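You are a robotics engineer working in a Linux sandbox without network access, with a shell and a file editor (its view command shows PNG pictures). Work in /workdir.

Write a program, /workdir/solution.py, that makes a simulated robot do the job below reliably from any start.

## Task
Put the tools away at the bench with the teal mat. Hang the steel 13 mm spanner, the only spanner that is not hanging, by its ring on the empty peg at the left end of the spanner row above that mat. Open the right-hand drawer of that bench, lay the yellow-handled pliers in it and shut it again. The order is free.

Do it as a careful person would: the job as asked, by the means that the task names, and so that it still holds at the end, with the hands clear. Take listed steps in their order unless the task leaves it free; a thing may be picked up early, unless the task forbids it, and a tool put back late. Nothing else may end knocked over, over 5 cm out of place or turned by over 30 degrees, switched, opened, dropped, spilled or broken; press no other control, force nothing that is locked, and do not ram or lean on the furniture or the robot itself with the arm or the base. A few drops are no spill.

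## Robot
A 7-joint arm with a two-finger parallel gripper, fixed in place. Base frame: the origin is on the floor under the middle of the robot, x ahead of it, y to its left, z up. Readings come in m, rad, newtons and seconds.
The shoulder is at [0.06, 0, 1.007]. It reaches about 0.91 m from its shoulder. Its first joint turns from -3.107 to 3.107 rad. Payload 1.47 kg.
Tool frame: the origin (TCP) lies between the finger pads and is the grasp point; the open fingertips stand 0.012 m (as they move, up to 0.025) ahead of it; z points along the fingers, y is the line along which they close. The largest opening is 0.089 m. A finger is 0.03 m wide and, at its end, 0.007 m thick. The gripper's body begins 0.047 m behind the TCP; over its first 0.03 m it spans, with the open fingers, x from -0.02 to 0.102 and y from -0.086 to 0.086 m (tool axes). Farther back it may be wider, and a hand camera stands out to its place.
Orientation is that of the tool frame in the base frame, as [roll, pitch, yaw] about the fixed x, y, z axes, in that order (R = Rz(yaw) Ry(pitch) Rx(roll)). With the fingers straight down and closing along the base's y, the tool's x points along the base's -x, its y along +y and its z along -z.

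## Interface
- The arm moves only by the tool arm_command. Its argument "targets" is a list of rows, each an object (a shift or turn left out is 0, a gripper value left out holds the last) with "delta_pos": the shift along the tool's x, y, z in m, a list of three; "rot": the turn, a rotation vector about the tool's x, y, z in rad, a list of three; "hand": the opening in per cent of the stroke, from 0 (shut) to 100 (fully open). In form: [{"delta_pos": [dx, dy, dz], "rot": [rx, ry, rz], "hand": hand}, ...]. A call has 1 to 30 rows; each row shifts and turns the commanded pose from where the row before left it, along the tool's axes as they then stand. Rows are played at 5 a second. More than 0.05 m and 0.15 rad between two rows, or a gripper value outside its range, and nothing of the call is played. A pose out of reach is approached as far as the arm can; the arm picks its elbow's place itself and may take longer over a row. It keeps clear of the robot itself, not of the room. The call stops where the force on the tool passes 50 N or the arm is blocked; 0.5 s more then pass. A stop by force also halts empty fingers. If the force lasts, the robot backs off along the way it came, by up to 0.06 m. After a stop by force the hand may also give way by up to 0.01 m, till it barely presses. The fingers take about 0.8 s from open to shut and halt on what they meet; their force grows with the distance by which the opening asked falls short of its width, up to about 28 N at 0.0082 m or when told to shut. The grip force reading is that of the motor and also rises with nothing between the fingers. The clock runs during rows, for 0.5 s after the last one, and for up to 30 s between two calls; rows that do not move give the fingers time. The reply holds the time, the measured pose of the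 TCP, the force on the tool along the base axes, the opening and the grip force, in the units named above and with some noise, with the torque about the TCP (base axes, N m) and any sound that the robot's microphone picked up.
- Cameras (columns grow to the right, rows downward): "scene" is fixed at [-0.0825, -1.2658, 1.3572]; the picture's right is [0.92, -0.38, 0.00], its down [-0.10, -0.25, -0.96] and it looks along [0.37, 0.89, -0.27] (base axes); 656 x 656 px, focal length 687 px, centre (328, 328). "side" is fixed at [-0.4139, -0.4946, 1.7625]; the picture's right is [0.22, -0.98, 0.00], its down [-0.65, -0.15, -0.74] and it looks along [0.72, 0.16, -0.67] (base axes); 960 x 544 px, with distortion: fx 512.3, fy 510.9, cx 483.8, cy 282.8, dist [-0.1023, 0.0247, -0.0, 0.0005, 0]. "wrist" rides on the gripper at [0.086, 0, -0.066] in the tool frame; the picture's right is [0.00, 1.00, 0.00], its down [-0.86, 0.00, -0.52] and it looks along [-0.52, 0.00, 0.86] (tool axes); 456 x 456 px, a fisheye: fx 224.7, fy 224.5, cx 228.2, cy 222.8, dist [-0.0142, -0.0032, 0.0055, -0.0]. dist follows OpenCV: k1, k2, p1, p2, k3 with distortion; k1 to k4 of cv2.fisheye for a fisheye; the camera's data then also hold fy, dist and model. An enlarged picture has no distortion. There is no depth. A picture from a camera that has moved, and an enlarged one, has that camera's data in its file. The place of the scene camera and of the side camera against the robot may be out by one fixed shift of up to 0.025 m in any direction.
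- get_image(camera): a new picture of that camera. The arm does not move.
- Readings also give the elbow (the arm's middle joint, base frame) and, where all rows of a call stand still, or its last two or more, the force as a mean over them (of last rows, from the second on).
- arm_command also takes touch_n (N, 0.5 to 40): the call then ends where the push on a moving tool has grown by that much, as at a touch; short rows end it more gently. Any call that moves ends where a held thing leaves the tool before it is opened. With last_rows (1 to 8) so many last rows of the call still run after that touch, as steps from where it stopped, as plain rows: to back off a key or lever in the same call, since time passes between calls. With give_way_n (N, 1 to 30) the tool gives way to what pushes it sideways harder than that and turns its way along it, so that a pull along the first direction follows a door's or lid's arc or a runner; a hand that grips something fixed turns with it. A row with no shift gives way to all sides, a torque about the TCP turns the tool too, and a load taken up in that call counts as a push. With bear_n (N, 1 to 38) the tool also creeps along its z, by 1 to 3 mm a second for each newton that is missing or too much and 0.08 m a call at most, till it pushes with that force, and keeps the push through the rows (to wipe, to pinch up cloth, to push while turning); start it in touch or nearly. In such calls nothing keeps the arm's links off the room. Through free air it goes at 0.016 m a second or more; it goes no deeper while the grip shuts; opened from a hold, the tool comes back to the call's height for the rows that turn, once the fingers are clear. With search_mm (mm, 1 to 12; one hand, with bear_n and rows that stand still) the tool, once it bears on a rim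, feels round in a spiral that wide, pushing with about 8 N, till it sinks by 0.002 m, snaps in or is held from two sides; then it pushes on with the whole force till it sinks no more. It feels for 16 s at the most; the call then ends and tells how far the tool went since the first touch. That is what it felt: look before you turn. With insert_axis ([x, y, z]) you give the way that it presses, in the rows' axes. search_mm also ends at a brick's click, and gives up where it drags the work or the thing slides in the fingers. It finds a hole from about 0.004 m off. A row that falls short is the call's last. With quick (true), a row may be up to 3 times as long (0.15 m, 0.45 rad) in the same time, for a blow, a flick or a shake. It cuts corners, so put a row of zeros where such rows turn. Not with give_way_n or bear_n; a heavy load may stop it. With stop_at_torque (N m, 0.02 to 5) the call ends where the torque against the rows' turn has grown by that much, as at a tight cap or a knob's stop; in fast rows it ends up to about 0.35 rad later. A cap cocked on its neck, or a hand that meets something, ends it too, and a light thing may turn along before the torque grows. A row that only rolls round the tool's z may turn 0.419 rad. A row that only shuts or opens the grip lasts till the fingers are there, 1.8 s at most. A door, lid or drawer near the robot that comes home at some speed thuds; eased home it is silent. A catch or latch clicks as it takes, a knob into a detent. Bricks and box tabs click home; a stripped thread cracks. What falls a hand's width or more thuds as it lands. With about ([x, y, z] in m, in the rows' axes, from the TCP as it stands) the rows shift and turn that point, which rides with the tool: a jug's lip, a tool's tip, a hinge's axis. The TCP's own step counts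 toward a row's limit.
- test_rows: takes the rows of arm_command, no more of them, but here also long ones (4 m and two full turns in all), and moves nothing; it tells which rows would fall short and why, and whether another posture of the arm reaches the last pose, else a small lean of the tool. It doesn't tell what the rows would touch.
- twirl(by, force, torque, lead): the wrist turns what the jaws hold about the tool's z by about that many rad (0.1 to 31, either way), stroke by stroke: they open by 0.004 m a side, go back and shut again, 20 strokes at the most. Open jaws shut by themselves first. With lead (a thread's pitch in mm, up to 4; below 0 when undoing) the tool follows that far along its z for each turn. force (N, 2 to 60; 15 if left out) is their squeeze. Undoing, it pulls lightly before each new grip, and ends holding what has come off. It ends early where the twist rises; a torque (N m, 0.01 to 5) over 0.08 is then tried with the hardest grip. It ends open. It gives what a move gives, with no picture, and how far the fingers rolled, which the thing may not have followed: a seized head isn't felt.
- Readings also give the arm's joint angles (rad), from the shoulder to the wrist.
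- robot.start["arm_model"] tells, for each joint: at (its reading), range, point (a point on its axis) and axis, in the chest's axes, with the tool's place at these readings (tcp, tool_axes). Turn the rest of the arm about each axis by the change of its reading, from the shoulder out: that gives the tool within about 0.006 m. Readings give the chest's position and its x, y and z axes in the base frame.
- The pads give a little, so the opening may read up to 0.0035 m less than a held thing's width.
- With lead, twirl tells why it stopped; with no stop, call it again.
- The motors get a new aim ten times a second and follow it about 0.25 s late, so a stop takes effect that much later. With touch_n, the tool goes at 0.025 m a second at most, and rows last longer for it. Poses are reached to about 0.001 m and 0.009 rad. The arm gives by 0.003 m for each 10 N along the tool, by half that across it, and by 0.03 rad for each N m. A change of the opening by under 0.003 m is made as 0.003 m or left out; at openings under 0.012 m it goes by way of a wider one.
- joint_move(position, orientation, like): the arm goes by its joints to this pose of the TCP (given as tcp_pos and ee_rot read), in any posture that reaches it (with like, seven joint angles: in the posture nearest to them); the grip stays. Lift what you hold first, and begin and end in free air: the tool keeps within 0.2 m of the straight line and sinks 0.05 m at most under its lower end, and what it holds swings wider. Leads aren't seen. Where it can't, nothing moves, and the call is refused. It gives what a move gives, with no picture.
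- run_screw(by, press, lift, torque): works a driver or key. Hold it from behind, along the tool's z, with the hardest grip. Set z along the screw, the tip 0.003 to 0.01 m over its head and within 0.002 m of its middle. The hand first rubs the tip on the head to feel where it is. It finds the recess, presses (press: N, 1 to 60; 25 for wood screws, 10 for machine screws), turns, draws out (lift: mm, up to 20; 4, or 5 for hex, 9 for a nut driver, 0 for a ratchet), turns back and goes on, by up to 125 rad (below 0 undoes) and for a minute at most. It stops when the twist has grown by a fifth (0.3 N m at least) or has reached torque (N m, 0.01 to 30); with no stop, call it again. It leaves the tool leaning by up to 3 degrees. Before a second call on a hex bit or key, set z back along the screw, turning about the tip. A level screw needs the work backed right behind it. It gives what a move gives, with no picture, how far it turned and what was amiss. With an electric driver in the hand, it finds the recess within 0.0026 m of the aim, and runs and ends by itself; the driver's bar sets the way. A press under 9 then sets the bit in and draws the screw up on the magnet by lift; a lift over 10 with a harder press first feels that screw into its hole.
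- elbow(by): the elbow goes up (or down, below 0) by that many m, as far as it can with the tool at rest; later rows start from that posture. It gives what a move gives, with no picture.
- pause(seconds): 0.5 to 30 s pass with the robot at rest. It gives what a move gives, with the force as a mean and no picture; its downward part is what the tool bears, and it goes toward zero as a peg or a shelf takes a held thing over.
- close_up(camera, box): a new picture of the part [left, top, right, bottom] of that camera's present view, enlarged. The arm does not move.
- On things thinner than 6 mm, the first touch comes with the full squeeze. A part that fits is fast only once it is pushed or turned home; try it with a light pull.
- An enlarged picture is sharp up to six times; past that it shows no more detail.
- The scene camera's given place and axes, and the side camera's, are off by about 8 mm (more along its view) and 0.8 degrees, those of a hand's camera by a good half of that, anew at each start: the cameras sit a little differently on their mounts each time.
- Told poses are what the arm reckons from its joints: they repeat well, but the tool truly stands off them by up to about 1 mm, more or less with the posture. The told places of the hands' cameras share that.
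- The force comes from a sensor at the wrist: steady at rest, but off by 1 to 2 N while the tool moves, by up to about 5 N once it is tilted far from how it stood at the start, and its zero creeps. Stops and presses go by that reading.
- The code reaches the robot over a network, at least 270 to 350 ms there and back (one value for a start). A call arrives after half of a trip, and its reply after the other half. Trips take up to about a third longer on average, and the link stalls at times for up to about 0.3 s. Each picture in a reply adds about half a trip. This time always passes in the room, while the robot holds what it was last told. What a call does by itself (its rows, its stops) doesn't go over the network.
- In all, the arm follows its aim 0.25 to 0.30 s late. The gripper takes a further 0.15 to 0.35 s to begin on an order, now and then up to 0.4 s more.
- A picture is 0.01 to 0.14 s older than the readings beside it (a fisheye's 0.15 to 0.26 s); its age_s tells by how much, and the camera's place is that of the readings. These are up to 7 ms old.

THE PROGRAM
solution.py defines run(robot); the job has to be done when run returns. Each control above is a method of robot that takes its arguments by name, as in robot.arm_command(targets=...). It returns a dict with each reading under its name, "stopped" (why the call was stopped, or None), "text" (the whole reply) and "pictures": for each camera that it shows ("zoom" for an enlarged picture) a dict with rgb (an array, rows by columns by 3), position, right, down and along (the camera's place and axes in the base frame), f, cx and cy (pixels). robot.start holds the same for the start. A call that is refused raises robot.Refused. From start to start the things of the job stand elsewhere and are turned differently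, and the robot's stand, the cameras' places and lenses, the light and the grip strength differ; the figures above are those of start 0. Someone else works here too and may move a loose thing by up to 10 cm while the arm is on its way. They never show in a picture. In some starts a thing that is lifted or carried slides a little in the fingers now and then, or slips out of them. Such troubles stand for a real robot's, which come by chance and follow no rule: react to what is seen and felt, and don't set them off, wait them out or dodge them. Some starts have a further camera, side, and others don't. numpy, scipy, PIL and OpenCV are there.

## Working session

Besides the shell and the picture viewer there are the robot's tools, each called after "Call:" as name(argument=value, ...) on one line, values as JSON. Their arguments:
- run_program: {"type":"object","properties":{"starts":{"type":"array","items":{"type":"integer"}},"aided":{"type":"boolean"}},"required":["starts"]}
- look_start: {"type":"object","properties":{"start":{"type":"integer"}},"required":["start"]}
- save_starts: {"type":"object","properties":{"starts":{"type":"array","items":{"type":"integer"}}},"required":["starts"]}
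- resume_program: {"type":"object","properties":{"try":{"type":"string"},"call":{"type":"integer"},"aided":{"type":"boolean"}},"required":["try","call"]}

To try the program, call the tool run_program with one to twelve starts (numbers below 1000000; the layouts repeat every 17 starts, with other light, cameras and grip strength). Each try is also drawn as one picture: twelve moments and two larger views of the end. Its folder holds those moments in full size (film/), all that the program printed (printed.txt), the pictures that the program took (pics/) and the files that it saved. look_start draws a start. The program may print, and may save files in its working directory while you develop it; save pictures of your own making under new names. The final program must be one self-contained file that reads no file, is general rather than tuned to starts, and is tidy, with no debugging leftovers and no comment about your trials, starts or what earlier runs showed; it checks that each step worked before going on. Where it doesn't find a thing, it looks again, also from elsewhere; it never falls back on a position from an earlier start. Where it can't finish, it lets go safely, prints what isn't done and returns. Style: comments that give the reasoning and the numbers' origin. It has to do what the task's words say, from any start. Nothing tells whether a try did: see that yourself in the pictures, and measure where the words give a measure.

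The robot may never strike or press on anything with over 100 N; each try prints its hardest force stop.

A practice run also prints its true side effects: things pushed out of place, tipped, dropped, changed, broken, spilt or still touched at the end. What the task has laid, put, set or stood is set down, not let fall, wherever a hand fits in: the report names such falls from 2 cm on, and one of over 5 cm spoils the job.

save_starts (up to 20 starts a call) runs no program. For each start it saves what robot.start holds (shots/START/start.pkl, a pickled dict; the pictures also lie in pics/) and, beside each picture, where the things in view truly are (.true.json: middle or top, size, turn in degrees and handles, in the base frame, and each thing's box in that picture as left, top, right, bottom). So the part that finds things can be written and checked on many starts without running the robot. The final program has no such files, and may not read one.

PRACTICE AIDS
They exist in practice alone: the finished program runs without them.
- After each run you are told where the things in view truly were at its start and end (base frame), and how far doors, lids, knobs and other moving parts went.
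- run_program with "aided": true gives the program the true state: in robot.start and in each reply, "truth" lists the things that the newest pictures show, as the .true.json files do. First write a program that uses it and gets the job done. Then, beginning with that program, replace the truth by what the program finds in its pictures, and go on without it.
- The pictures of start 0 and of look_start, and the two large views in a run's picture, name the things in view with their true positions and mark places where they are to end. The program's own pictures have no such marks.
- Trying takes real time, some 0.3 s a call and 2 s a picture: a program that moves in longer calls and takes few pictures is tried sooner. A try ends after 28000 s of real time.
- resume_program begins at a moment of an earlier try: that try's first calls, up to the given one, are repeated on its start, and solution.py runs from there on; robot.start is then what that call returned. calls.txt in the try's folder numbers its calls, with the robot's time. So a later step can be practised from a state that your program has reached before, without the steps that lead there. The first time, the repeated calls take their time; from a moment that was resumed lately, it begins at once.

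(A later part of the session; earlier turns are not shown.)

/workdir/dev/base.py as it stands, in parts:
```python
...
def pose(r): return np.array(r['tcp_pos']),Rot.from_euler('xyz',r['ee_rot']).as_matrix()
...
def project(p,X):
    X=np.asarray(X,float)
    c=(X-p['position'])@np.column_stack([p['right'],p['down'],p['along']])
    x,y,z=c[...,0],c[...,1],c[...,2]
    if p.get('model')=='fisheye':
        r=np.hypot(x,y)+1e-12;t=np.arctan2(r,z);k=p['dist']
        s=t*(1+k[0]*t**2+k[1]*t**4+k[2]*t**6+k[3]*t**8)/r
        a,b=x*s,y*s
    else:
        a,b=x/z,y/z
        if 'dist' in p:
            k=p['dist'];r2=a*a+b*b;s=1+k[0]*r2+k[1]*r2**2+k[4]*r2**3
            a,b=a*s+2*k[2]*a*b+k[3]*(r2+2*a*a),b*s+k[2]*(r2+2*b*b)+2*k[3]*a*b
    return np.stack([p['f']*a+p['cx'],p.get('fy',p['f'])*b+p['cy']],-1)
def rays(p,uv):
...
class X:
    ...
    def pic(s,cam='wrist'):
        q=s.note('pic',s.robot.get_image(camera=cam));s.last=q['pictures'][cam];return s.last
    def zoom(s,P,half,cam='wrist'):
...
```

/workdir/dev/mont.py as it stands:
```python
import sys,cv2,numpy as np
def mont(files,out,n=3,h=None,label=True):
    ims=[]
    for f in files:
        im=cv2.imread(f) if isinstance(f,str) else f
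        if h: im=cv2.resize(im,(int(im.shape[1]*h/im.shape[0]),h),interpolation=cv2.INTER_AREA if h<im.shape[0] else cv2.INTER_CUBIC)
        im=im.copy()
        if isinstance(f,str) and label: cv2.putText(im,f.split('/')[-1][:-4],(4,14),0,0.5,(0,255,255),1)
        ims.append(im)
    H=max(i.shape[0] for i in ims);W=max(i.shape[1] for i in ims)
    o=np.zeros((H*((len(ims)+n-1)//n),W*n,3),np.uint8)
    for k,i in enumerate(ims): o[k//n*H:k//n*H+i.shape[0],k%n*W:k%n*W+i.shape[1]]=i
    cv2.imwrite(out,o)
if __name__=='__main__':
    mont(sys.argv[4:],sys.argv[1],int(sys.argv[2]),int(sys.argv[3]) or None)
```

```bash
cd /workdir; cut -c1-250 runs/004_start0/printed.txt | grep -v "^chest" | head -58; P=runs/004_start0/pics; ls $P/*.png;  python3 dev/mont.py viz/a.png 4 456 $(ls $P/*.png | tail -n +4 | grep -v side)
python3 - <<'EOF'
import pickle
L=pickle.load(open('/workdir/runs/004_start0/log.pkl','rb'))
seen=set()
for t,r in L[::-1]:
    for th in r.get('truth',{}).get('things',[]) if isinstance(r.get('truth'),dict) else r.get('truth',[]):
        k=(th['name'],str(th.get('size')))
        if k not in seen and any(w in th['name'] for w in ['inside','mat','pliers','marker','drawer','shelf','top','plant','light','multi']): seen.add(k);print(th)
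EOF
```

```text
go t 2.7 p [0.3999, -0.3499, 1.2193] rot [3.141, 0.0, 3.14] F [0.2, 0.1, 0.1] T [-0.02, 0.03, 0.0] op 0.0888 0.0 q [-0.908, 0.211, 0.138, 1.033, -0.03, 1.899, 2.361]  
jm t 7.3 p [0.45, -0.3501, 1.1502] rot [-3.138, 0.002, 0.002] F [0.1, -0.2, 0.0] T [0.03, 0.03, 0.0] op 0.0888 0.2 q [-0.92, 0.236, 0.236, 1.223, -0.052, 1.691, -0.698]  
go t 11.0 p [0.5503, -0.3042, 1.1998] rot [1.754, -1.57, 1.386] F [0.9, -1.0, 0.0] T [0.02, 0.05, 0.21] op 0.0888 0.0 q [-0.806, -0.19, 0.026, 2.169, 1.957, 0.86, -2.124]  
go t 13.2 p [0.4487, -0.3038, 1.2499] rot [0.002, -1.278, 3.136] F [1.0, -1.1, 0.2] T [-0.04, 0.02, 0.22] op 0.0888 0.0 q [-0.859, -0.398, -0.155, 2.403, 2.061, 1.197, -2.21]  
go t 15.5 p [0.4503, -0.3044, 1.1495] rot [0.0, -1.278, 3.14] F [0.9, -1.3, 0.2] T [-0.04, 0.02, 0.25] op 0.0888 0.1 q [-0.85, -0.241, -0.209, 2.536, 2.105, 1.381, -2.443]  
go t 20.1 p [0.5012, -0.3904, 1.1006] rot [-3.14, 0.0, 0.004] F [0.4, -0.3, -0.1] T [0.04, 0.06, 0.01] op 0.0888 0.1 q [-0.77, 0.461, 0.07, 1.038, -0.03, 1.644, -0.712]  
go t 22.1 p [0.5194, -0.3898, 0.9745] rot [3.136, 0.005, 0.004] F [0.1, -0.2, 0.1] T [0.03, 0.03, 0.0] op 0.0 22.5 q [-0.789, 0.459, 0.117, 1.408, -0.061, 1.278, -0.67]  
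hand t 23.2 p [0.5194, -0.3899, 0.975] rot [3.136, 0.003, 0.002] F [0.0, 0.0, 0.0] T [0.0, 0.0, 0.01] op 0.0 23.2 q [-0.789, 0.459, 0.117, 1.408, -0.061, 1.278, -0.67]  
go t 25.8 p [0.5197, -0.39, 0.9573] rot [3.136, 0.003, 0.002] F [-0.1, 0.0, 1.0] T [0.0, -0.02, 0.0] op 0.0 22.6 q [-0.789, 0.466, 0.113, 1.447, -0.061, 1.232, -0.668] STOP stopped in row 9: the force on the tool changed by as much as was asked; the 
time_s: 25.8
tcp_pos: [0.5197, -0.39, 0.9573]
ee_rot: [3.136, 0.003, 0.002]
ft_force: [-0.1, 0.0, 1.0]
torque: [0.0, -0.02, 0.0]
opening: 0.0
finger_force: 22.6
joint angles: [-0.789, 0.466, 0.113, 1.447, -0.061, 1.232, -0.668]
elbow: [0.19, -0.1221, 1.245]
joints allow a turn about the tool's z of: [4.014, -2.618]
stopped in row 9: the force on the tool changed by as much as was asked; the commanded pose now lies on the row's line, as far along as the tool got
pause t 27.2 p [0.5197, -0.39, 0.9573] rot [3.136, 0.005, 0.002] F [-0.1, -0.1, 0.4] T [0.01, 0.01, 0.0] op 0.0 22.0 q [-0.789, 0.466, 0.113, 1.447, -0.061, 1.232, -0.668]  
go t 29.1 p [0.5196, -0.3905, 0.9752] rot [-3.14, 0.002, 0.002] F [0.3, 0.3, 0.0] T [-0.03, 0.05, 0.0] op 0.0127 0.0 q [-0.791, 0.463, 0.115, 1.401, -0.052, 1.283, -0.675]  
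hand t 30.2 p [0.5196, -0.3904, 0.9752] rot [-3.14, 0.002, 0.002] F [0.2, 0.2, 0.0] T [-0.02, 0.04, -0.01] op 0.0127 0.1 q [-0.791, 0.463, 0.115, 1.401, -0.052, 1.283, -0.675]  
go t 32.8 p [0.5194, -0.3902, 0.9582] rot [-3.138, 0.002, 0.002] F [0.0, 0.3, 0.6] T [-0.02, 0.01, 0.02] op 0.0127 0.0 q [-0.791, 0.469, 0.112, 1.44, -0.052, 1.239, -0.675] STOP stopped in row 8: the force on the tool changed by as much as was asked;
pause t 34.2 p [0.5194, -0.3902, 0.9582] rot [-3.14, 0.002, 0.002] F [0.0, 0.1, 0.5] T [0.0, 0.04, 0.01] op 0.0127 0.0 q [-0.791, 0.469, 0.112, 1.44, -0.052, 1.237, -0.675]  
go t 36.1 p [0.5203, -0.3893, 0.9753] rot [-3.141, -0.007, -0.007] F [0.3, 0.1, 0.2] T [-0.01, 0.05, 0.0] op 0.0268 0.2 q [-0.787, 0.454, 0.11, 1.415, -0.047, 1.269, -0.668]  
hand t 37.2 p [0.5203, -0.3893, 0.9753] rot [-3.141, -0.007, -0.007] F [0.1, 0.3, 0.2] T [-0.04, 0.02, 0.0] op 0.0268 0.1 q [-0.787, 0.454, 0.11, 1.415, -0.047, 1.269, -0.668]  
go t 39.8 p [0.5205, -0.3897, 0.9583] rot [3.142, -0.005, -0.007] F [0.0, 0.2, 0.6] T [0.01, 0.06, 0.0] op 0.0268 0.0 q [-0.787, 0.463, 0.108, 1.45, -0.047, 1.225, -0.668] STOP stopped in row 8: the force on the tool changed by as much as was asked; 
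pause t 41.2 p [0.5205, -0.3897, 0.9584] rot [-3.142, -0.007, -0.007] F [0.0, 0.0, 0.0] T [0.0, 0.02, 0.01] op 0.0268 0.0 q [-0.787, 0.463, 0.108, 1.452, -0.047, 1.225, -0.668]  
go t 43.0 p [0.5202, -0.39, 0.9749] rot [-3.138, 0.001, 0.002] F [-0.1, 0.1, 0.0] T [-0.01, 0.0, 0.0] op 0.0449 0.1 q [-0.785, 0.464, 0.106, 1.4, -0.049, 1.283, -0.677]  
hand t 44.2 p [0.5202, -0.39, 0.975] rot [-3.138, 0.001, 0.002] F [0.1, -0.2, -0.2] T [0.03, 0.02, 0.0] op 0.0449 0.0 q [-0.785, 0.464, 0.106, 1.4, -0.049, 1.283, -0.677]  
go t 46.7 p [0.5203, -0.3903, 0.9565] rot [-3.14, 0.001, 0.004] F [0.0, 0.3, 0.9] T [-0.02, 0.03, 0.0] op 0.0449 0.0 q [-0.784, 0.471, 0.105, 1.44, -0.049, 1.236, -0.677] STOP stopped in row 8: the force on the tool changed by as much as was asked; t
pause t 48.2 p [0.5203, -0.3903, 0.9565] rot [-3.14, 0.001, 0.002] F [0.0, 0.5, 0.5] T [-0.03, 0.02, 0.0] op 0.0449 0.0 q [-0.784, 0.471, 0.105, 1.44, -0.049, 1.234, -0.677]  
go t 49.5 p [0.5196, -0.39, 0.9749] rot [-3.14, 0.001, 0.002] F [0.2, -0.1, 0.0] T [0.01, 0.03, -0.01] op 0.0668 0.1 q [-0.782, 0.461, 0.103, 1.403, -0.047, 1.283, -0.679]  
hand t 50.6 p [0.5196, -0.3901, 0.975] rot [-3.14, 0.001, 0.002] F [0.2, 0.1, 0.1] T [-0.02, 0.03, -0.01] op 0.0668 0.1 q [-0.782, 0.463, 0.103, 1.401, -0.047, 1.283, -0.679]  
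go t 53.5 p [0.52, -0.3902, 0.9525] rot [-3.14, 0.001, 0.002] F [-0.3, 0.2, 1.3] T [-0.02, -0.01, 0.0] op 0.0668 0.7 q [-0.78, 0.471, 0.099, 1.452, -0.047, 1.222, -0.677] STOP stopped in row 10: the force on the tool changed by as much as was asked; 
pause t 54.9 p [0.52, -0.3902, 0.9526] rot [-3.14, 0.001, 0.004] F [0.0, 0.1, 0.8] T [-0.01, 0.0, 0.0] op 0.0668 0.0 q [-0.78, 0.471, 0.099, 1.452, -0.047, 1.222, -0.677]  
go t 56.2 p [0.5194, -0.3899, 0.9747] rot [-3.14, 0.0, 0.004] F [0.0, -0.2, 0.0] T [0.03, 0.02, 0.0] op 0.0888 0.0 q [-0.778, 0.461, 0.099, 1.405, -0.045, 1.279, -0.679]  
hand t 57.3 p [0.5194, -0.3899, 0.9746] rot [-3.14, 0.001, 0.002] F [-0.1, -0.3, 0.1] T [0.04, -0.01, -0.01] op 0.0888 0.1 q [-0.778, 0.461, 0.099, 1.405, -0.045, 1.281, -0.679]  
go t 60.7 p [0.5198, -0.3896, 0.9452] rot [-3.14, 0.001, 0.004] F [-0.3, 0.1, 1.1] T [-0.01, -0.01, 0.0] op 0.0888 0.5 q [-0.777, 0.473, 0.094, 1.471, -0.045, 1.203, -0.677] STOP stopped in row 12: the force on the tool changed by as much as was aske
pause t 62.1 p [0.5198, -0.3896, 0.9452] rot [-3.14, 0.001, 0.002] F [0.0, 0.2, 0.6] T [-0.02, 0.03, 0.0] op 0.0888 0.4 q [-0.777, 0.473, 0.094, 1.471, -0.045, 1.203, -0.677]  
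go t 63.8 p [0.5194, -0.3899, 1.0503] rot [3.14, -0.004, -0.003] F [0.0, 0.0, 0.1] T [0.0, 0.01, 0.0] op 0.04 0.1 q [-0.763, 0.466, 0.087, 1.182, -0.038, 1.492, -0.679]  
go t 68.8 p [0.28, -0.4968, 1.0506] rot [2.356, 0.002, 1.569] F [0.5, 0.3, 0.4] T [-0.03, 0.13, -0.01] op 0.04 0.0 q [-2.587, 1.361, 1.883, 1.874, -0.792, 1.168, -2.258]  
go t 70.9 p [0.28, -0.4964, 0.8595] rot [2.035, 0.004, 1.574] F [0.5, -0.3, 0.5] T [0.03, 0.15, 0.09] op 0.04 0.1 q [-2.735, 1.799, 1.497, 2.061, -0.944, 0.824, -2.587]  
go t 73.5 p [0.3402, -0.497, 0.8317] rot [2.037, -0.003, 1.569] F [0.6, 0.0, 0.5] T [0.0, 0.15, 0.04] op 0.04 0.2 q [-2.58, 1.756, 1.408, 2.026, -0.963, 0.649, -2.555]  
go t 77.2 p [0.3772, -0.4977, 0.8124] rot [2.037, -0.003, 1.569] F [-0.8, 0.1, 0.3] T [0.0, 0.13, 0.04] op 0.04 0.1 q [-2.475, 1.765, 1.368, 1.979, -0.998, 0.571, -2.532] STOP stopped in row 11: the force on the tool changed by as much as was asked; 
4.10 times; it has an f, cx and cy of its own
hand t 80.6 p [0.3775, -0.4974, 0.8133] rot [2.037, 0.002, 1.572] F [1.5, 0.2, 2.4] T [-0.2, 0.15, 0.09] op 0.0108 27.9 q [-2.473, 1.765, 1.37, 1.979, -1.002, 0.571, -2.536]  
time_s: 80.6
tcp_pos: [0.3775, -0.4974, 0.8133]
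ee_rot: [2.037, 0.002, 1.572]
ft_force: [1.5, 0.2, 2.4]
mean force: [0.52, -0.09, 0.93]
torque: [-0.2, 0.15, 0.09]
opening: 0.0108
finger_force: 27.9
joint angles: [-2.473, 1.765, 1.37, 1.979, -1.002, 0.571, -2.536]
elbow: [-0.1321, -0.2168, 0.9398]
runs/004_start0/pics/000_scene.png
runs/004_start0/pics/000_side.png
runs/004_start0/pics/000_wrist.png
runs/004_start0/pics/005_wrist.png
runs/004_start0/pics/008_wrist.png
runs/004_start0/pics/010_wrist.png
runs/004_start0/pics/047_wrist.png
runs/004_start0/pics/048_scene.png
runs/004_start0/pics/050_wrist.png
runs/004_start0/pics/053_wrist.png
runs/004_start0/pics/054_scene.png
runs/004_start0/pics/055_zoom.png
runs/004_start0/pics/064_scene.png
runs/004_start0/pics/065_side.png
runs/004_start0/pics/071_wrist.png
runs/004_start0/pics/074_wrist.png
runs/004_start0/pics/076_wrist.png
{'name': 'tool bench right drawer', 'centre': [0.287, -0.48, 0.803], 'handles': [[0.133, -0.497, 0.811]], 'moves': 'slides', 'axis': [-1.0, 0.0, 0.0], 'now': 0.2491, 'shut_open': [0.0, 0.306]}
{'name': 'pliers', 'centre': [0.562, -0.51, 0.938], 'size': [0.141, 0.075, 0.013], 'yaw': -77.0, 'tilt': 0, 'foot_top_z': [0.931, 0.945]}
{'name': 'inside of the tool bench right drawer', 'top': [0.357, -0.48, 0.787], 'size': [0.352, 0.34], 'yaw': -90.0}
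{'name': 'pliers', 'centre': [0.268, -0.557, 0.792], 'size': [0.14, 0.075, 0.013], 'yaw': 4.0, 'tilt': 0, 'foot_top_z': [0.785, 0.799]}
{'name': 'marker pen', 'centre': [0.371, -0.539, 0.792], 'size': [0.137, 0.011, 0.011], 'yaw': -90.0, 'tilt': 22, 'foot_top_z': [0.784, 0.799]}
{'name': 'craft mat', 'centre': [0.612, -0.36, 0.931], 'size': [0.45, 0.3, 0.003], 'yaw': -90.0, 'tilt': 0, 'foot_top_z': [0.93, 0.933]}
{'name': 'pocket work light', 'centre': [0.632, -0.689, 0.954], 'size': [0.055, 0.155, 0.048], 'yaw': -98.0, 'tilt': 0, 'foot_top_z': [0.93, 0.978]}
{'name': 'long-nose pliers', 'centre': [0.801, -0.405, 1.062], 'size': [0.141, 0.075, 0.013], 'yaw': -90.0, 'tilt': 90, 'foot_top_z': [0.992, 1.133]}
{'name': 'tool bench left drawer', 'centre': [0.536, -0.076, 0.803], 'handles': [[0.382, -0.05, 0.811]], 'moves': 'slides', 'axis': [-1.0, 0.0, 0.0], 'now': 0.0, 'shut_open': [0.0, 0.306]}
{'name': 'multimeter', 'centre': [0.6, -0.05, 0.956], 'size': [0.085, 0.165, 0.052], 'yaw': -82.0, 'tilt': 0, 'foot_top_z': [0.93, 0.982]}
```

View /workdir/viz/a.png

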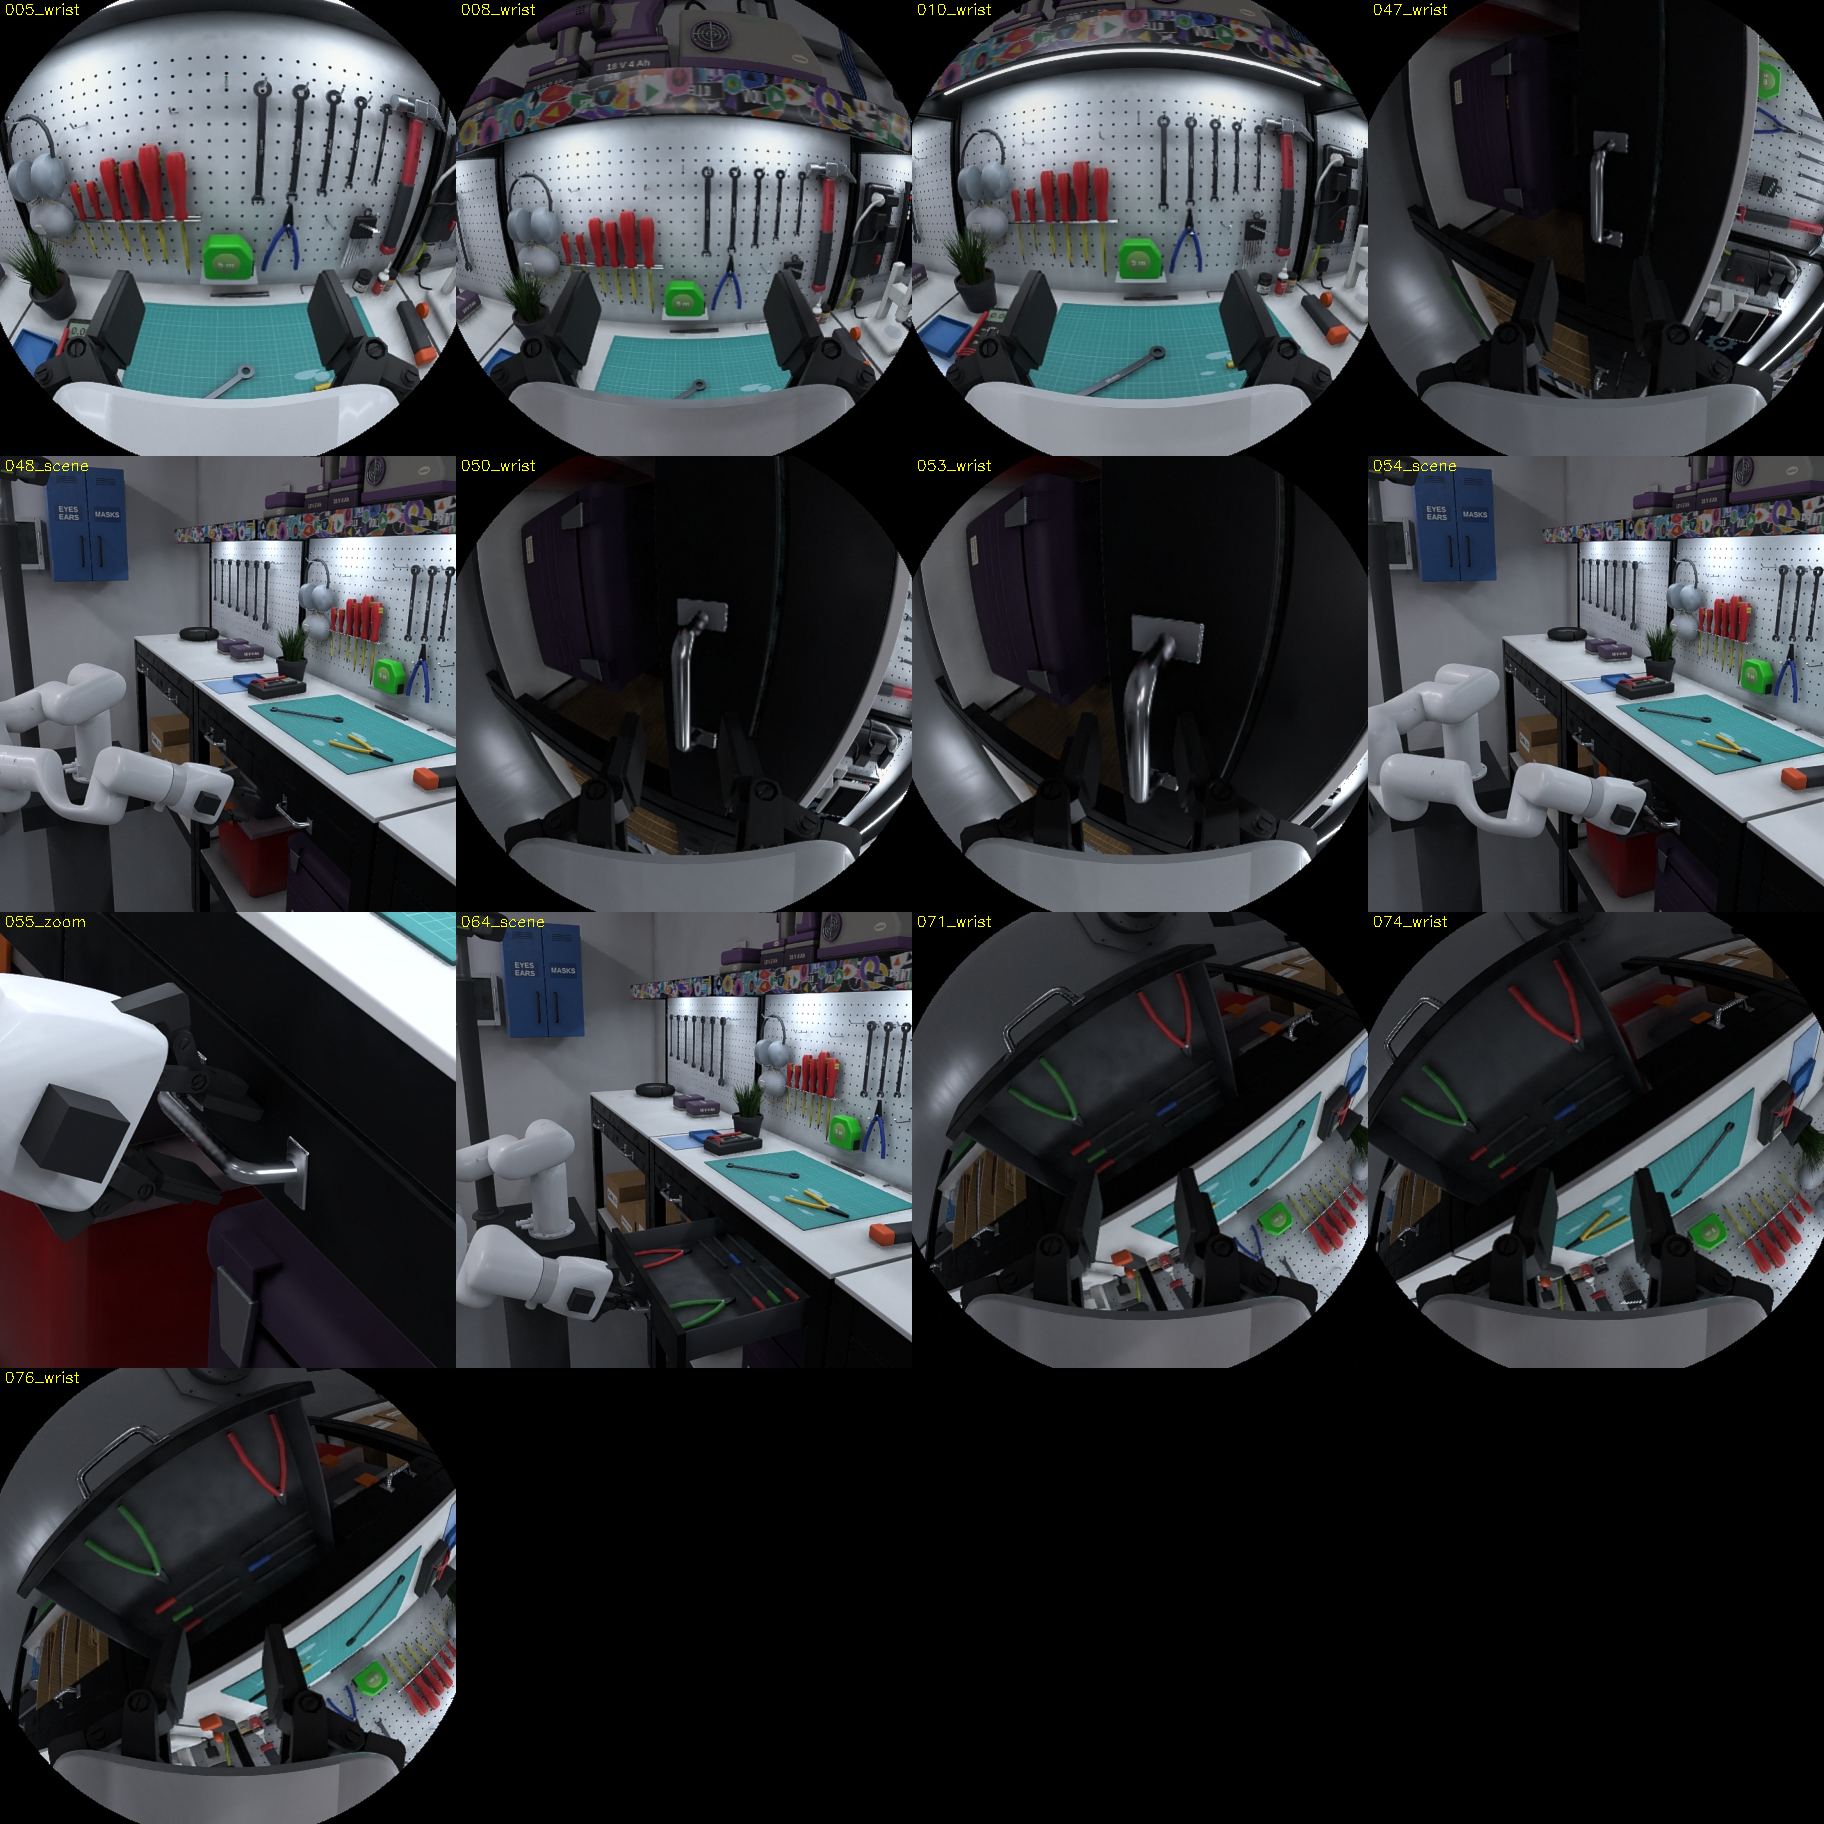

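```bash
cd /workdir; cat > dev/t2.py <<'EOF'
import sys; sys.path.insert(0,'dev')
from base import *
L=pickle.load(open('runs/004_start0/log.pkl','rb'))
W=[r['pictures']['wrist'] for t,r in L if t=='pic' and 'wrist' in r['pictures']]
c=np.array([0.0012,-0.0027,0.0045,0.0071,-0.0008,0.0084])
def cam(p,c):
    A=np.column_stack([p['right'],p['down'],p['along']]);q=dict(p)
    q['position']=p['position']+A@c[:3];A=A@Rot.from_rotvec(c[3:]).as_matrix()
    q['right'],q['down'],q['along']=A.T;return q
# x-z slices at y=-0.304: draw the colour of each ray
xs=np.arange(0.5,0.85,0.0007);zs=np.arange(1.5,1.3,-0.0007)
G=np.stack(np.broadcast_arrays(xs[None,:],-0.304,zs[:,None]),-1)
ims=[]
for p in W[:3]:
    p=cam(p,c);print(p['position'])
    ang=np.radians(np.arange(0,65,0.1))
    d=np.stack([np.cos(ang),0*ang,np.sin(ang)],-1)
    cols=[]
    for dy in np.linspace(-0.3,0.3,61):
        uv=project(p,p['position']+d+[0,dy,0]).astype(np.float32)
        cols.append(cv2.remap(p['rgb'],uv[:,None,0],uv[:,None,1],cv2.INTER_LINEAR))
    im=np.hstack(cols)[::-1];im=cv2.resize(im,(250,650))
    im=(255*(im/255)**0.6).astype(np.uint8)
    for a in range(0,65,5): cv2.putText(im,str(a),(0,650-a*10),0,0.4,(255,255,0),1);cv2.line(im,(20,650-a*10),(35,650-a*10),(255,255,0))
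    ims.append(im)
# the hand, seen by the scene camera at start 11
d=pickle.load(open('shots/11/start.pkl','rb'));p=d['pictures']['scene']
tp,R=pose(d)
xs=np.arange(0.16,-0.12,-0.0006);zs=np.arange(-0.35,0.04,0.0006)
G=tp+xs[None,:,None]*R[:,0]+zs[:,None,None]*R[:,2]
d=pickle.load(open('shots/0/start.pkl','rb'))
uv=project(p,G).astype(np.float32);im=cv2.remap(p['rgb'],uv[...,0],uv[...,1],cv2.INTER_CUBIC)
for x in np.arange(-0.1,0.16,0.05): cv2.line(im,(int((0.16-x)/0.0006),0),(int((0.16-x)/0.0006),700),(255,255,0));cv2.putText(im,'%.2f'%x,(int((0.16-x)/0.0006),640),0,0.4,(255,0,0))
for z in np.arange(-0.35,0.04,0.05): cv2.line(im,(0,int((z+0.35)/0.0006)),(700,int((z+0.35)/0.0006)),(255,255,0));cv2.putText(im,'%.2f'%z,(0,int((z+0.35)/0.0006)),0,0.4,(255,0,0))
ims.append(im[:650])
cv2.imwrite('viz/a.png',np.hstack(ims)[:,:,::-1])
EOF
python3 dev/t2.py
```

```text
[ 0.49014727 -0.3051018   1.28607531]
[ 0.36642659 -0.30460873  1.31499976]
[ 0.36802887 -0.3051054   1.21459631]
```

View /workdir/viz/a.png

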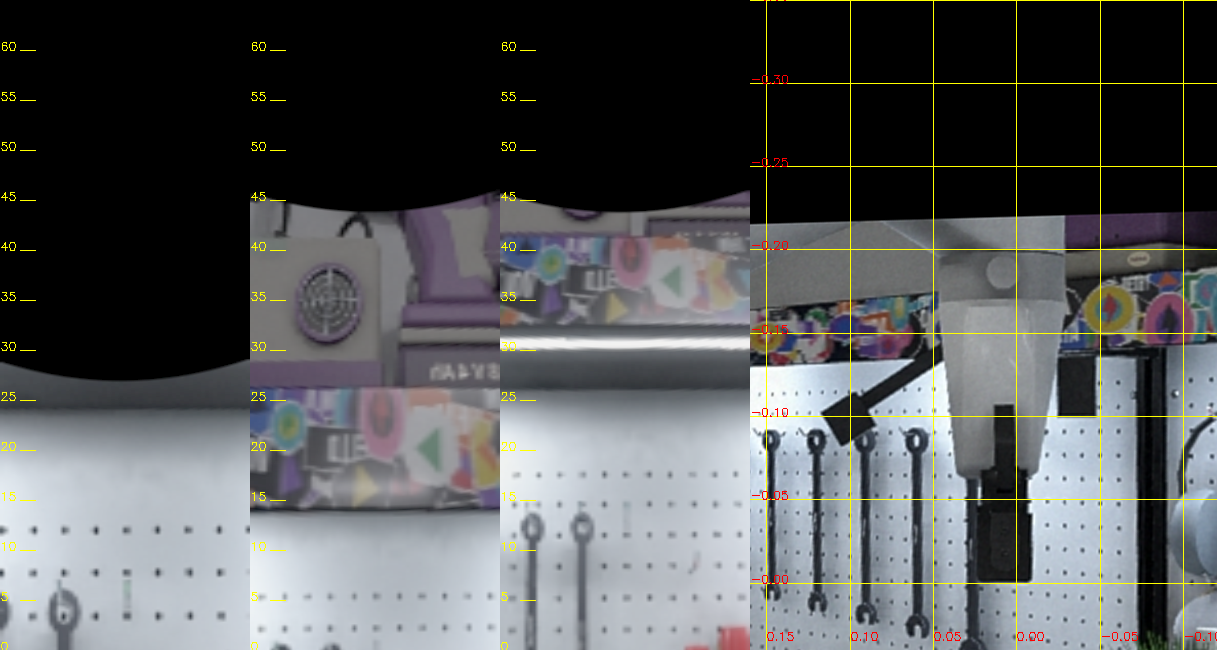

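```bash
cd /workdir; cat > dev/t3.py <<'EOF'
import sys; sys.path.insert(0,'dev')
from base import *
def tri(obs):
    A=np.zeros((3,3));b=np.zeros(3)
    for p,uv in obs:
        d=rays(p,uv);M=np.eye(3)-np.outer(d,d);A+=M;b+=M@p['position']
    return np.linalg.solve(A,b)
def onz(p,uv,z):
    d=rays(p,uv);return p['position']+d*(z-p['position'][2])/d[2]
S=[pickle.load(open(f'shots/{s}/start.pkl','rb'))['pictures'] for s in range(17)]
sc,sd=S[0]['scene'],S[0]['side']
print('post foot',tri([(sc,(45,435)),(sd,(213,492))]).round(3))
print('arm foot',tri([(sc,(137,459)),(sd,(308,448))]).round(3))
for uv in [(31,513),(203,477),(170,410),(30,440)]: print('plate',onz(sc,uv,0.74).round(3))
k=656/492
print('post top',tri([(S[5]['scene'],((622-492)*k,(545-492)*k)),(S[12]['scene'],(160*k,(565-492)*k)),(sc,(8,45))]).round(3))
print('head',tri([(S[5]['scene'],((624-492)*k,(524-492)*k)),(S[12]['scene'],(163*k,(543-492)*k)),(S[10]['side'],((738-640)*1.5,28*1.5))]).round(3))
L=pickle.load(open('runs/004_start0/log.pkl','rb'))
W=[r['pictures']['wrist'] for t,r in L if t=='pic' and 'wrist' in r['pictures']]
c=np.array([0.0012,-0.0027,0.0045,0.0071,-0.0008,0.0084])
def cam(p,c):
    A=np.column_stack([p['right'],p['down'],p['along']]);q=dict(p)
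    q['position']=p['position']+A@c[:3];A=A@Rot.from_rotvec(c[3:]).as_matrix()
    q['right'],q['down'],q['along']=A.T;return q
ims=[]
# drawer front, rectified on x=0.41
ys=np.arange(-0.26,-0.72,-0.001);zs=np.arange(0.95,0.72,-0.001)
G=np.stack(np.broadcast_arrays(0.41,ys[None,:],zs[:,None]),-1)
for p in W[3:5]:
    uv=project(cam(p,c),G).astype(np.float32)-0.5;im=cv2.remap(p['rgb'],uv[...,0],uv[...,1],cv2.INTER_CUBIC)
    im=(255*(im/255)**0.4).astype(np.uint8)
    for z in np.arange(0.74,0.95,0.02): cv2.putText(im,'%.2f'%z,(0,int((0.95-z)*1000)+3),0,0.35,(255,255,0))
    ims.append(im)
xs=np.arange(0.5,0.1,-0.001)
for z in (0.787,0.86):
    G=np.stack(np.broadcast_arrays(xs[:,None],ys[None,:],z),-1)
    p=W[-1]
    uv=project(cam(p,c),G).astype(np.float32)-0.5;im=cv2.remap(p['rgb'],uv[...,0],uv[...,1],cv2.INTER_CUBIC)
    im=(255*(im/255)**0.5).astype(np.uint8)
    for x in np.arange(0.12,0.5,0.02): cv2.putText(im,'%.2f'%x,(0,int((0.5-x)*1000)+3),0,0.35,(255,255,0))
    ims.append(im)
cv2.imwrite('viz/a.png',np.vstack([np.hstack(ims[:2]),np.hstack(ims[2:])])[:,:,::-1])
EOF
python3 dev/t3.py
```

```text
post foot [-0.109  0.135  0.776]
arm foot [0.049 0.004 0.75 ]
plate [-0.153 -0.126  0.74 ]
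plate [ 0.142 -0.112  0.74 ]
plate [0.142 0.234 0.74 ]
plate [-0.156  0.184  0.74 ]
post top [-0.108  0.168  1.497]
head [-0.085  0.179  1.544]
```

View /workdir/viz/a.png

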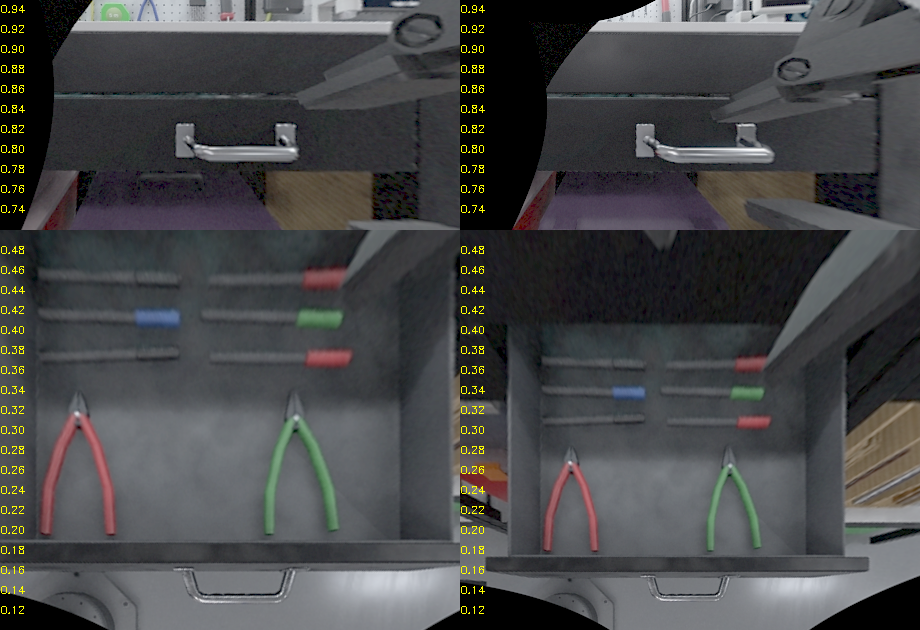

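```bash
cd /workdir; cat > dev/p1_geom.py <<'EOF'
"""Put the tools away at the bench with the teal mat."""
import cv2
import numpy as np
from scipy.optimize import least_squares, minimize
from scipy.spatial.transform import Rotation

UP = np.array([0.0, 0.0, 1.0])


class Trouble(Exception):
    """A step did not work; the text says what was seen or felt."""


def unit(v):
    v = np.asarray(v, float)
    return v / np.linalg.norm(v, axis=-1, keepdims=True)


def turn(axis, angle):
    return Rotation.from_rotvec(unit(axis) * angle).as_matrix()


def tool_axes(z, x):
    """Orientation with the fingers along z and the camera's side towards x."""
    z = unit(z)
    x = unit(np.asarray(x, float) - z * np.dot(x, z))
    return np.column_stack([x, np.cross(z, x), z])


def heading(angle):
    return np.array([np.cos(angle), np.sin(angle), 0.0])


class Kinematics:
    """The arm of robot.start["arm_model"], for many postures at once."""

    def __init__(self, start):
        model = start["arm_model"]
        origin, chest = np.array(start["chest position"]), np.array(start["chest axes"])
        self.at = np.array(model["at"])
        self.low, self.high = np.array(model["range"]).T
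        self.points = origin + np.array(model["point"]) @ chest
        self.axes = unit(np.array(model["axis"]) @ chest)
        self.tcp = origin + np.array(model["tcp"]) @ chest
        self.tool = Rotation.from_matrix((np.array(model["tool_axes"]) @ chest).T).as_matrix()
        self.shoulder = self.points[1]

    def forward(self, q):
        """TCP, tool axes, and each joint's point and axis, for postures q (n, 7)."""
        n = len(q)
        rot, shift = np.tile(np.eye(3), (n, 1, 1)), np.zeros((n, 3))
        points, axes = np.empty((n, 7, 3)), np.empty((n, 7, 3))
        for j, (point, axis) in enumerate(zip(self.points, self.axes)):
            points[:, j], axes[:, j] = rot @ point + shift, rot @ axis
            k = np.cross(np.eye(3), axis)
            angle = (q[:, j] - self.at[j])[:, None, None]
            rot = rot @ (np.eye(3) + np.sin(angle) * k + (1 - np.cos(angle)) * (k @ k))
            shift = points[:, j] - rot @ point
        return rot @ self.tcp + shift, rot @ self.tool, points, axes

    def solve(self, q, pos, rot, steps, ease=0.0):
        """Damped least squares from postures q to a pose; gives the postures and their misses.

        With ease, the spare freedom is used to leave the joint limits and keep the elbow up.
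        """
        q = q.copy()
        middle, half = (self.high + self.low) / 2, (self.high - self.low) / 2
        for step in range(steps + 1):
            tcp, axes_now, points, axes = self.forward(q)
            twist = Rotation.from_matrix(rot @ axes_now.transpose(0, 2, 1)).as_rotvec()
            # A radian of turn is weighed like 0.3 m, about the length of a link.
            miss = np.hstack([pos - tcp, 0.3 * twist])
            if step == steps:
                return q, np.linalg.norm(miss, axis=1)
            jac = np.concatenate([np.cross(axes, tcp[:, None] - points), 0.3 * axes], axis=2)
            inverse = jac @ np.linalg.inv(jac.transpose(0, 2, 1) @ jac + 1e-4 * np.eye(6))
            change = (inverse @ miss[:, :, None])[:, :, 0]
            if ease and step < steps - 4:
                wish = -((q - middle) / half) ** 7
                wish[:, 2] -= 0.15 * q[:, 2]
                wish = ease * wish[:, :, None]
                change += (wish - inverse @ (jac.transpose(0, 2, 1) @ wish))[:, :, 0]
            change /= np.maximum(1.0, np.abs(change).max(axis=1, keepdims=True) / 0.4)
            q = np.clip(q + change, self.low, self.high)
EOF
cat > dev/t4.py <<'EOF'
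import sys,pickle; sys.path.insert(0,'dev')
from p1_geom import *
from base import pose
np.set_printoptions(precision=2,suppress=True,linewidth=200)
K=Kinematics(pickle.load(open('shots/0/start.pkl','rb')))
for run in ['003','004']:
  L=[(t,r) for t,r in pickle.load(open(f'runs/{run}_start0/log.pkl','rb')) if 'tcp_pos' in r]
  for (t0,a),(t1,b) in zip(L,L[1:]):
    if t1!='go': continue
    p0,R0=pose(a);p1,R1=pose(b);w=Rotation.from_matrix(R0.T@R1).as_rotvec()
    if np.linalg.norm(p1-p0)<0.04: continue
    q=np.array([a['joint angles']])
    for s in np.linspace(0,1,21)[1:]: q,m=K.solve(q,p0+s*(p1-p0),R0@Rotation.from_rotvec(w*s).as_matrix(),2)
    f=K.forward(np.array([b['joint angles']]))
    print('d %.2f rot %.2f'%(np.linalg.norm(p1-p0),np.linalg.norm(w)),np.array(b['joint angles']),'true-pred',np.array(b['joint angles'])-q[0],'fk err mm',(f[0][0]-p1)*1000)
EOF
python3 dev/t4.py
```

```text
d 0.17 rot 1.57 [-0.81 -0.08  0.12  1.99  1.97  0.76 -2.08] true-pred [ 0.04  0.   -0.04 -0.   -0.   -0.   -0.  ] fk err mm [ 0.13 -0.18 -0.36]
d 0.12 rot 0.00 [-0.68  0.27  0.19  1.57  1.98  0.55 -2.1 ] true-pred [ 0.01 -0.   -0.02  0.    0.    0.    0.  ] fk err mm [ 0.05  0.05 -0.31]
d 0.10 rot 0.87 [-0.98  0.61  0.11  1.12  1.47  1.75 -1.74] true-pred [ 0.01  0.   -0.01 -0.    0.    0.   -0.  ] fk err mm [ 0.43  0.67 -0.17]
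d 0.05 rot 0.00 [-0.94  1.04  0.13  0.45  1.48  1.75 -1.48] true-pred [-0.    0.01  0.01 -0.01 -0.   -0.    0.01] fk err mm [ 0.23 -0.79 -0.59]
d 0.05 rot 1.66 [-1.16  0.36  1.13  1.92  0.85 -0.99 -0.99] true-pred [-0.27  0.4   0.77  0.1  -2.2  -1.19  2.07] fk err mm [-0.48 -0.81 -0.84]
d 0.13 rot 0.01 [-0.66  0.63  1.02  1.51  0.93 -1.21 -1.3 ] true-pred [-0.01  0.01  0.01  0.   -0.01 -0.   -0.  ] fk err mm [ 0.2  -0.02 -0.96]
d 0.14 rot 0.79 [-1.9   1.07  1.6   2.17 -0.41 -0.33 -0.69] true-pred [ 0.   -0.01 -0.02 -0.01 -0.05 -0.    0.06] fk err mm [-0.02 -0.05 -0.09]
d 0.12 rot 1.57 [-0.81 -0.19  0.03  2.17  1.96  0.86 -2.12] true-pred [ 0.05  0.   -0.04 -0.   -0.   -0.01 -0.  ] fk err mm [-0.19 -0.53 -0.07]
d 0.11 rot 0.29 [-0.86 -0.4  -0.15  2.4   2.06  1.2  -2.21] true-pred [ 0.01  0.   -0.01 -0.   -0.    0.   -0.  ] fk err mm [0.04 0.12 0.49]
d 0.10 rot 0.00 [-0.85 -0.24 -0.21  2.54  2.1   1.38 -2.44] true-pred [ 0.01  0.   -0.01 -0.   -0.   -0.   -0.  ] fk err mm [ 0.75  0.65 -0.54]
d 0.11 rot 1.86 [-0.77  0.46  0.07  1.04 -0.03  1.64 -0.71] true-pred [ 0.03 -0.   -0.05 -0.    0.02  0.   -0.01] fk err mm [-0.28 -0.29  0.61]
d 0.13 rot 0.01 [-0.79  0.46  0.12  1.41 -0.06  1.28 -0.67] true-pred [-0.03  0.    0.04 -0.   -0.02  0.    0.01] fk err mm [0.36 0.22 0.18]
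d 0.11 rot 0.01 [-0.76  0.47  0.09  1.18 -0.04  1.49 -0.68] true-pred [ 0.01  0.   -0.01  0.    0.    0.   -0.  ] fk err mm [ 0.19  0.31 -0.47]
d 0.26 rot 1.72 [-2.59  1.36  1.88  1.87 -0.79  1.17 -2.26] true-pred [-1.31  1.27  2.05  0.01 -1.66 -0.05  0.8 ] fk err mm [-0.7  -0.56 -0.95]
d 0.19 rot 0.32 [-2.73  1.8   1.5   2.06 -0.94  0.82 -2.59] true-pred [ 0.   -0.02 -0.01  0.    0.03 -0.02 -0.02] fk err mm [ 0.1  -0.49 -0.54]
d 0.07 rot 0.01 [-2.58  1.76  1.41  2.03 -0.96  0.65 -2.56] true-pred [ 0.01 -0.05 -0.02  0.    0.07 -0.04 -0.03] fk err mm [-0.29 -0.76 -0.42]
d 0.04 rot 0.00 [-2.48  1.76  1.37  1.98 -1.    0.57 -2.53] true-pred [ 0.   -0.   -0.    0.    0.01 -0.   -0.  ] fk err mm [-0.25  0.37 -0.71]
d 0.05 rot 0.00 [-2.6   1.77  1.38  2.02 -0.95  0.65 -2.62] true-pred [ 0.   -0.01 -0.   -0.    0.01 -0.01 -0.  ] fk err mm [ 0.04 -0.33 -0.64]
d 0.05 rot 0.00 [-2.73  1.78  1.39  2.04 -0.9   0.75 -2.7 ] true-pred [ 0.   -0.01 -0.   -0.    0.01 -0.   -0.  ] fk err mm [-0.14 -0.27 -0.39]
d 0.05 rot 0.00 [-2.84  1.79  1.41  2.04 -0.86  0.86 -2.77] true-pred [-0.    0.01  0.   -0.   -0.01  0.01  0.01] fk err mm [-0.42 -0.24 -0.07]
d 0.05 rot 0.00 [-2.92  1.79  1.42  2.01 -0.8   0.96 -2.84] true-pred [ 0.   -0.01 -0.   -0.    0.01 -0.   -0.01] fk err mm [ 0.22  0.09 -0.46]
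d 0.05 rot 0.00 [-3.    1.79  1.45  1.96 -0.77  1.07 -2.91] true-pred [ 0.    0.01  0.   -0.   -0.01  0.    0.  ] fk err mm [ 0.33 -0.11  0.02]
d 0.05 rot 0.00 [-3.05  1.76  1.5   1.91 -0.7   1.18 -2.94] true-pred [ 0.   -0.01 -0.    0.    0.01 -0.01 -0.  ] fk err mm [ 0.15 -0.11 -0.73]
d 0.20 rot 0.00 [-2.98  1.55  1.83  1.83 -0.49  1.31 -2.71] true-pred [ 0.  0.  0.  0. -0. -0.  0.] fk err mm [ 0.99  0.03 -0.44]
d 0.12 rot 1.19 [-1.89  1.82  2.74  1.45 -1.58  2.47 -3.06] true-pred [ 0.44  0.39  0.66 -0.04 -0.58  0.53 -0.01] fk err mm [-0.02 -0.46 -0.64]
d 0.11 rot 0.01 [-2.03  1.81  2.5   1.76 -1.26  2.22 -2.77] true-pred [-0.23 -0.12 -0.26  0.02  0.17 -0.23 -0.06] fk err mm [ 0.58 -0.01  0.07]
d 0.10 rot 0.00 [-1.95  1.83  2.59  1.49 -1.52  2.34 -3.06] true-pred [ 0.09  0.06  0.13 -0.   -0.11  0.1  -0.01] fk err mm [-0.27 -0.13 -0.71]
```

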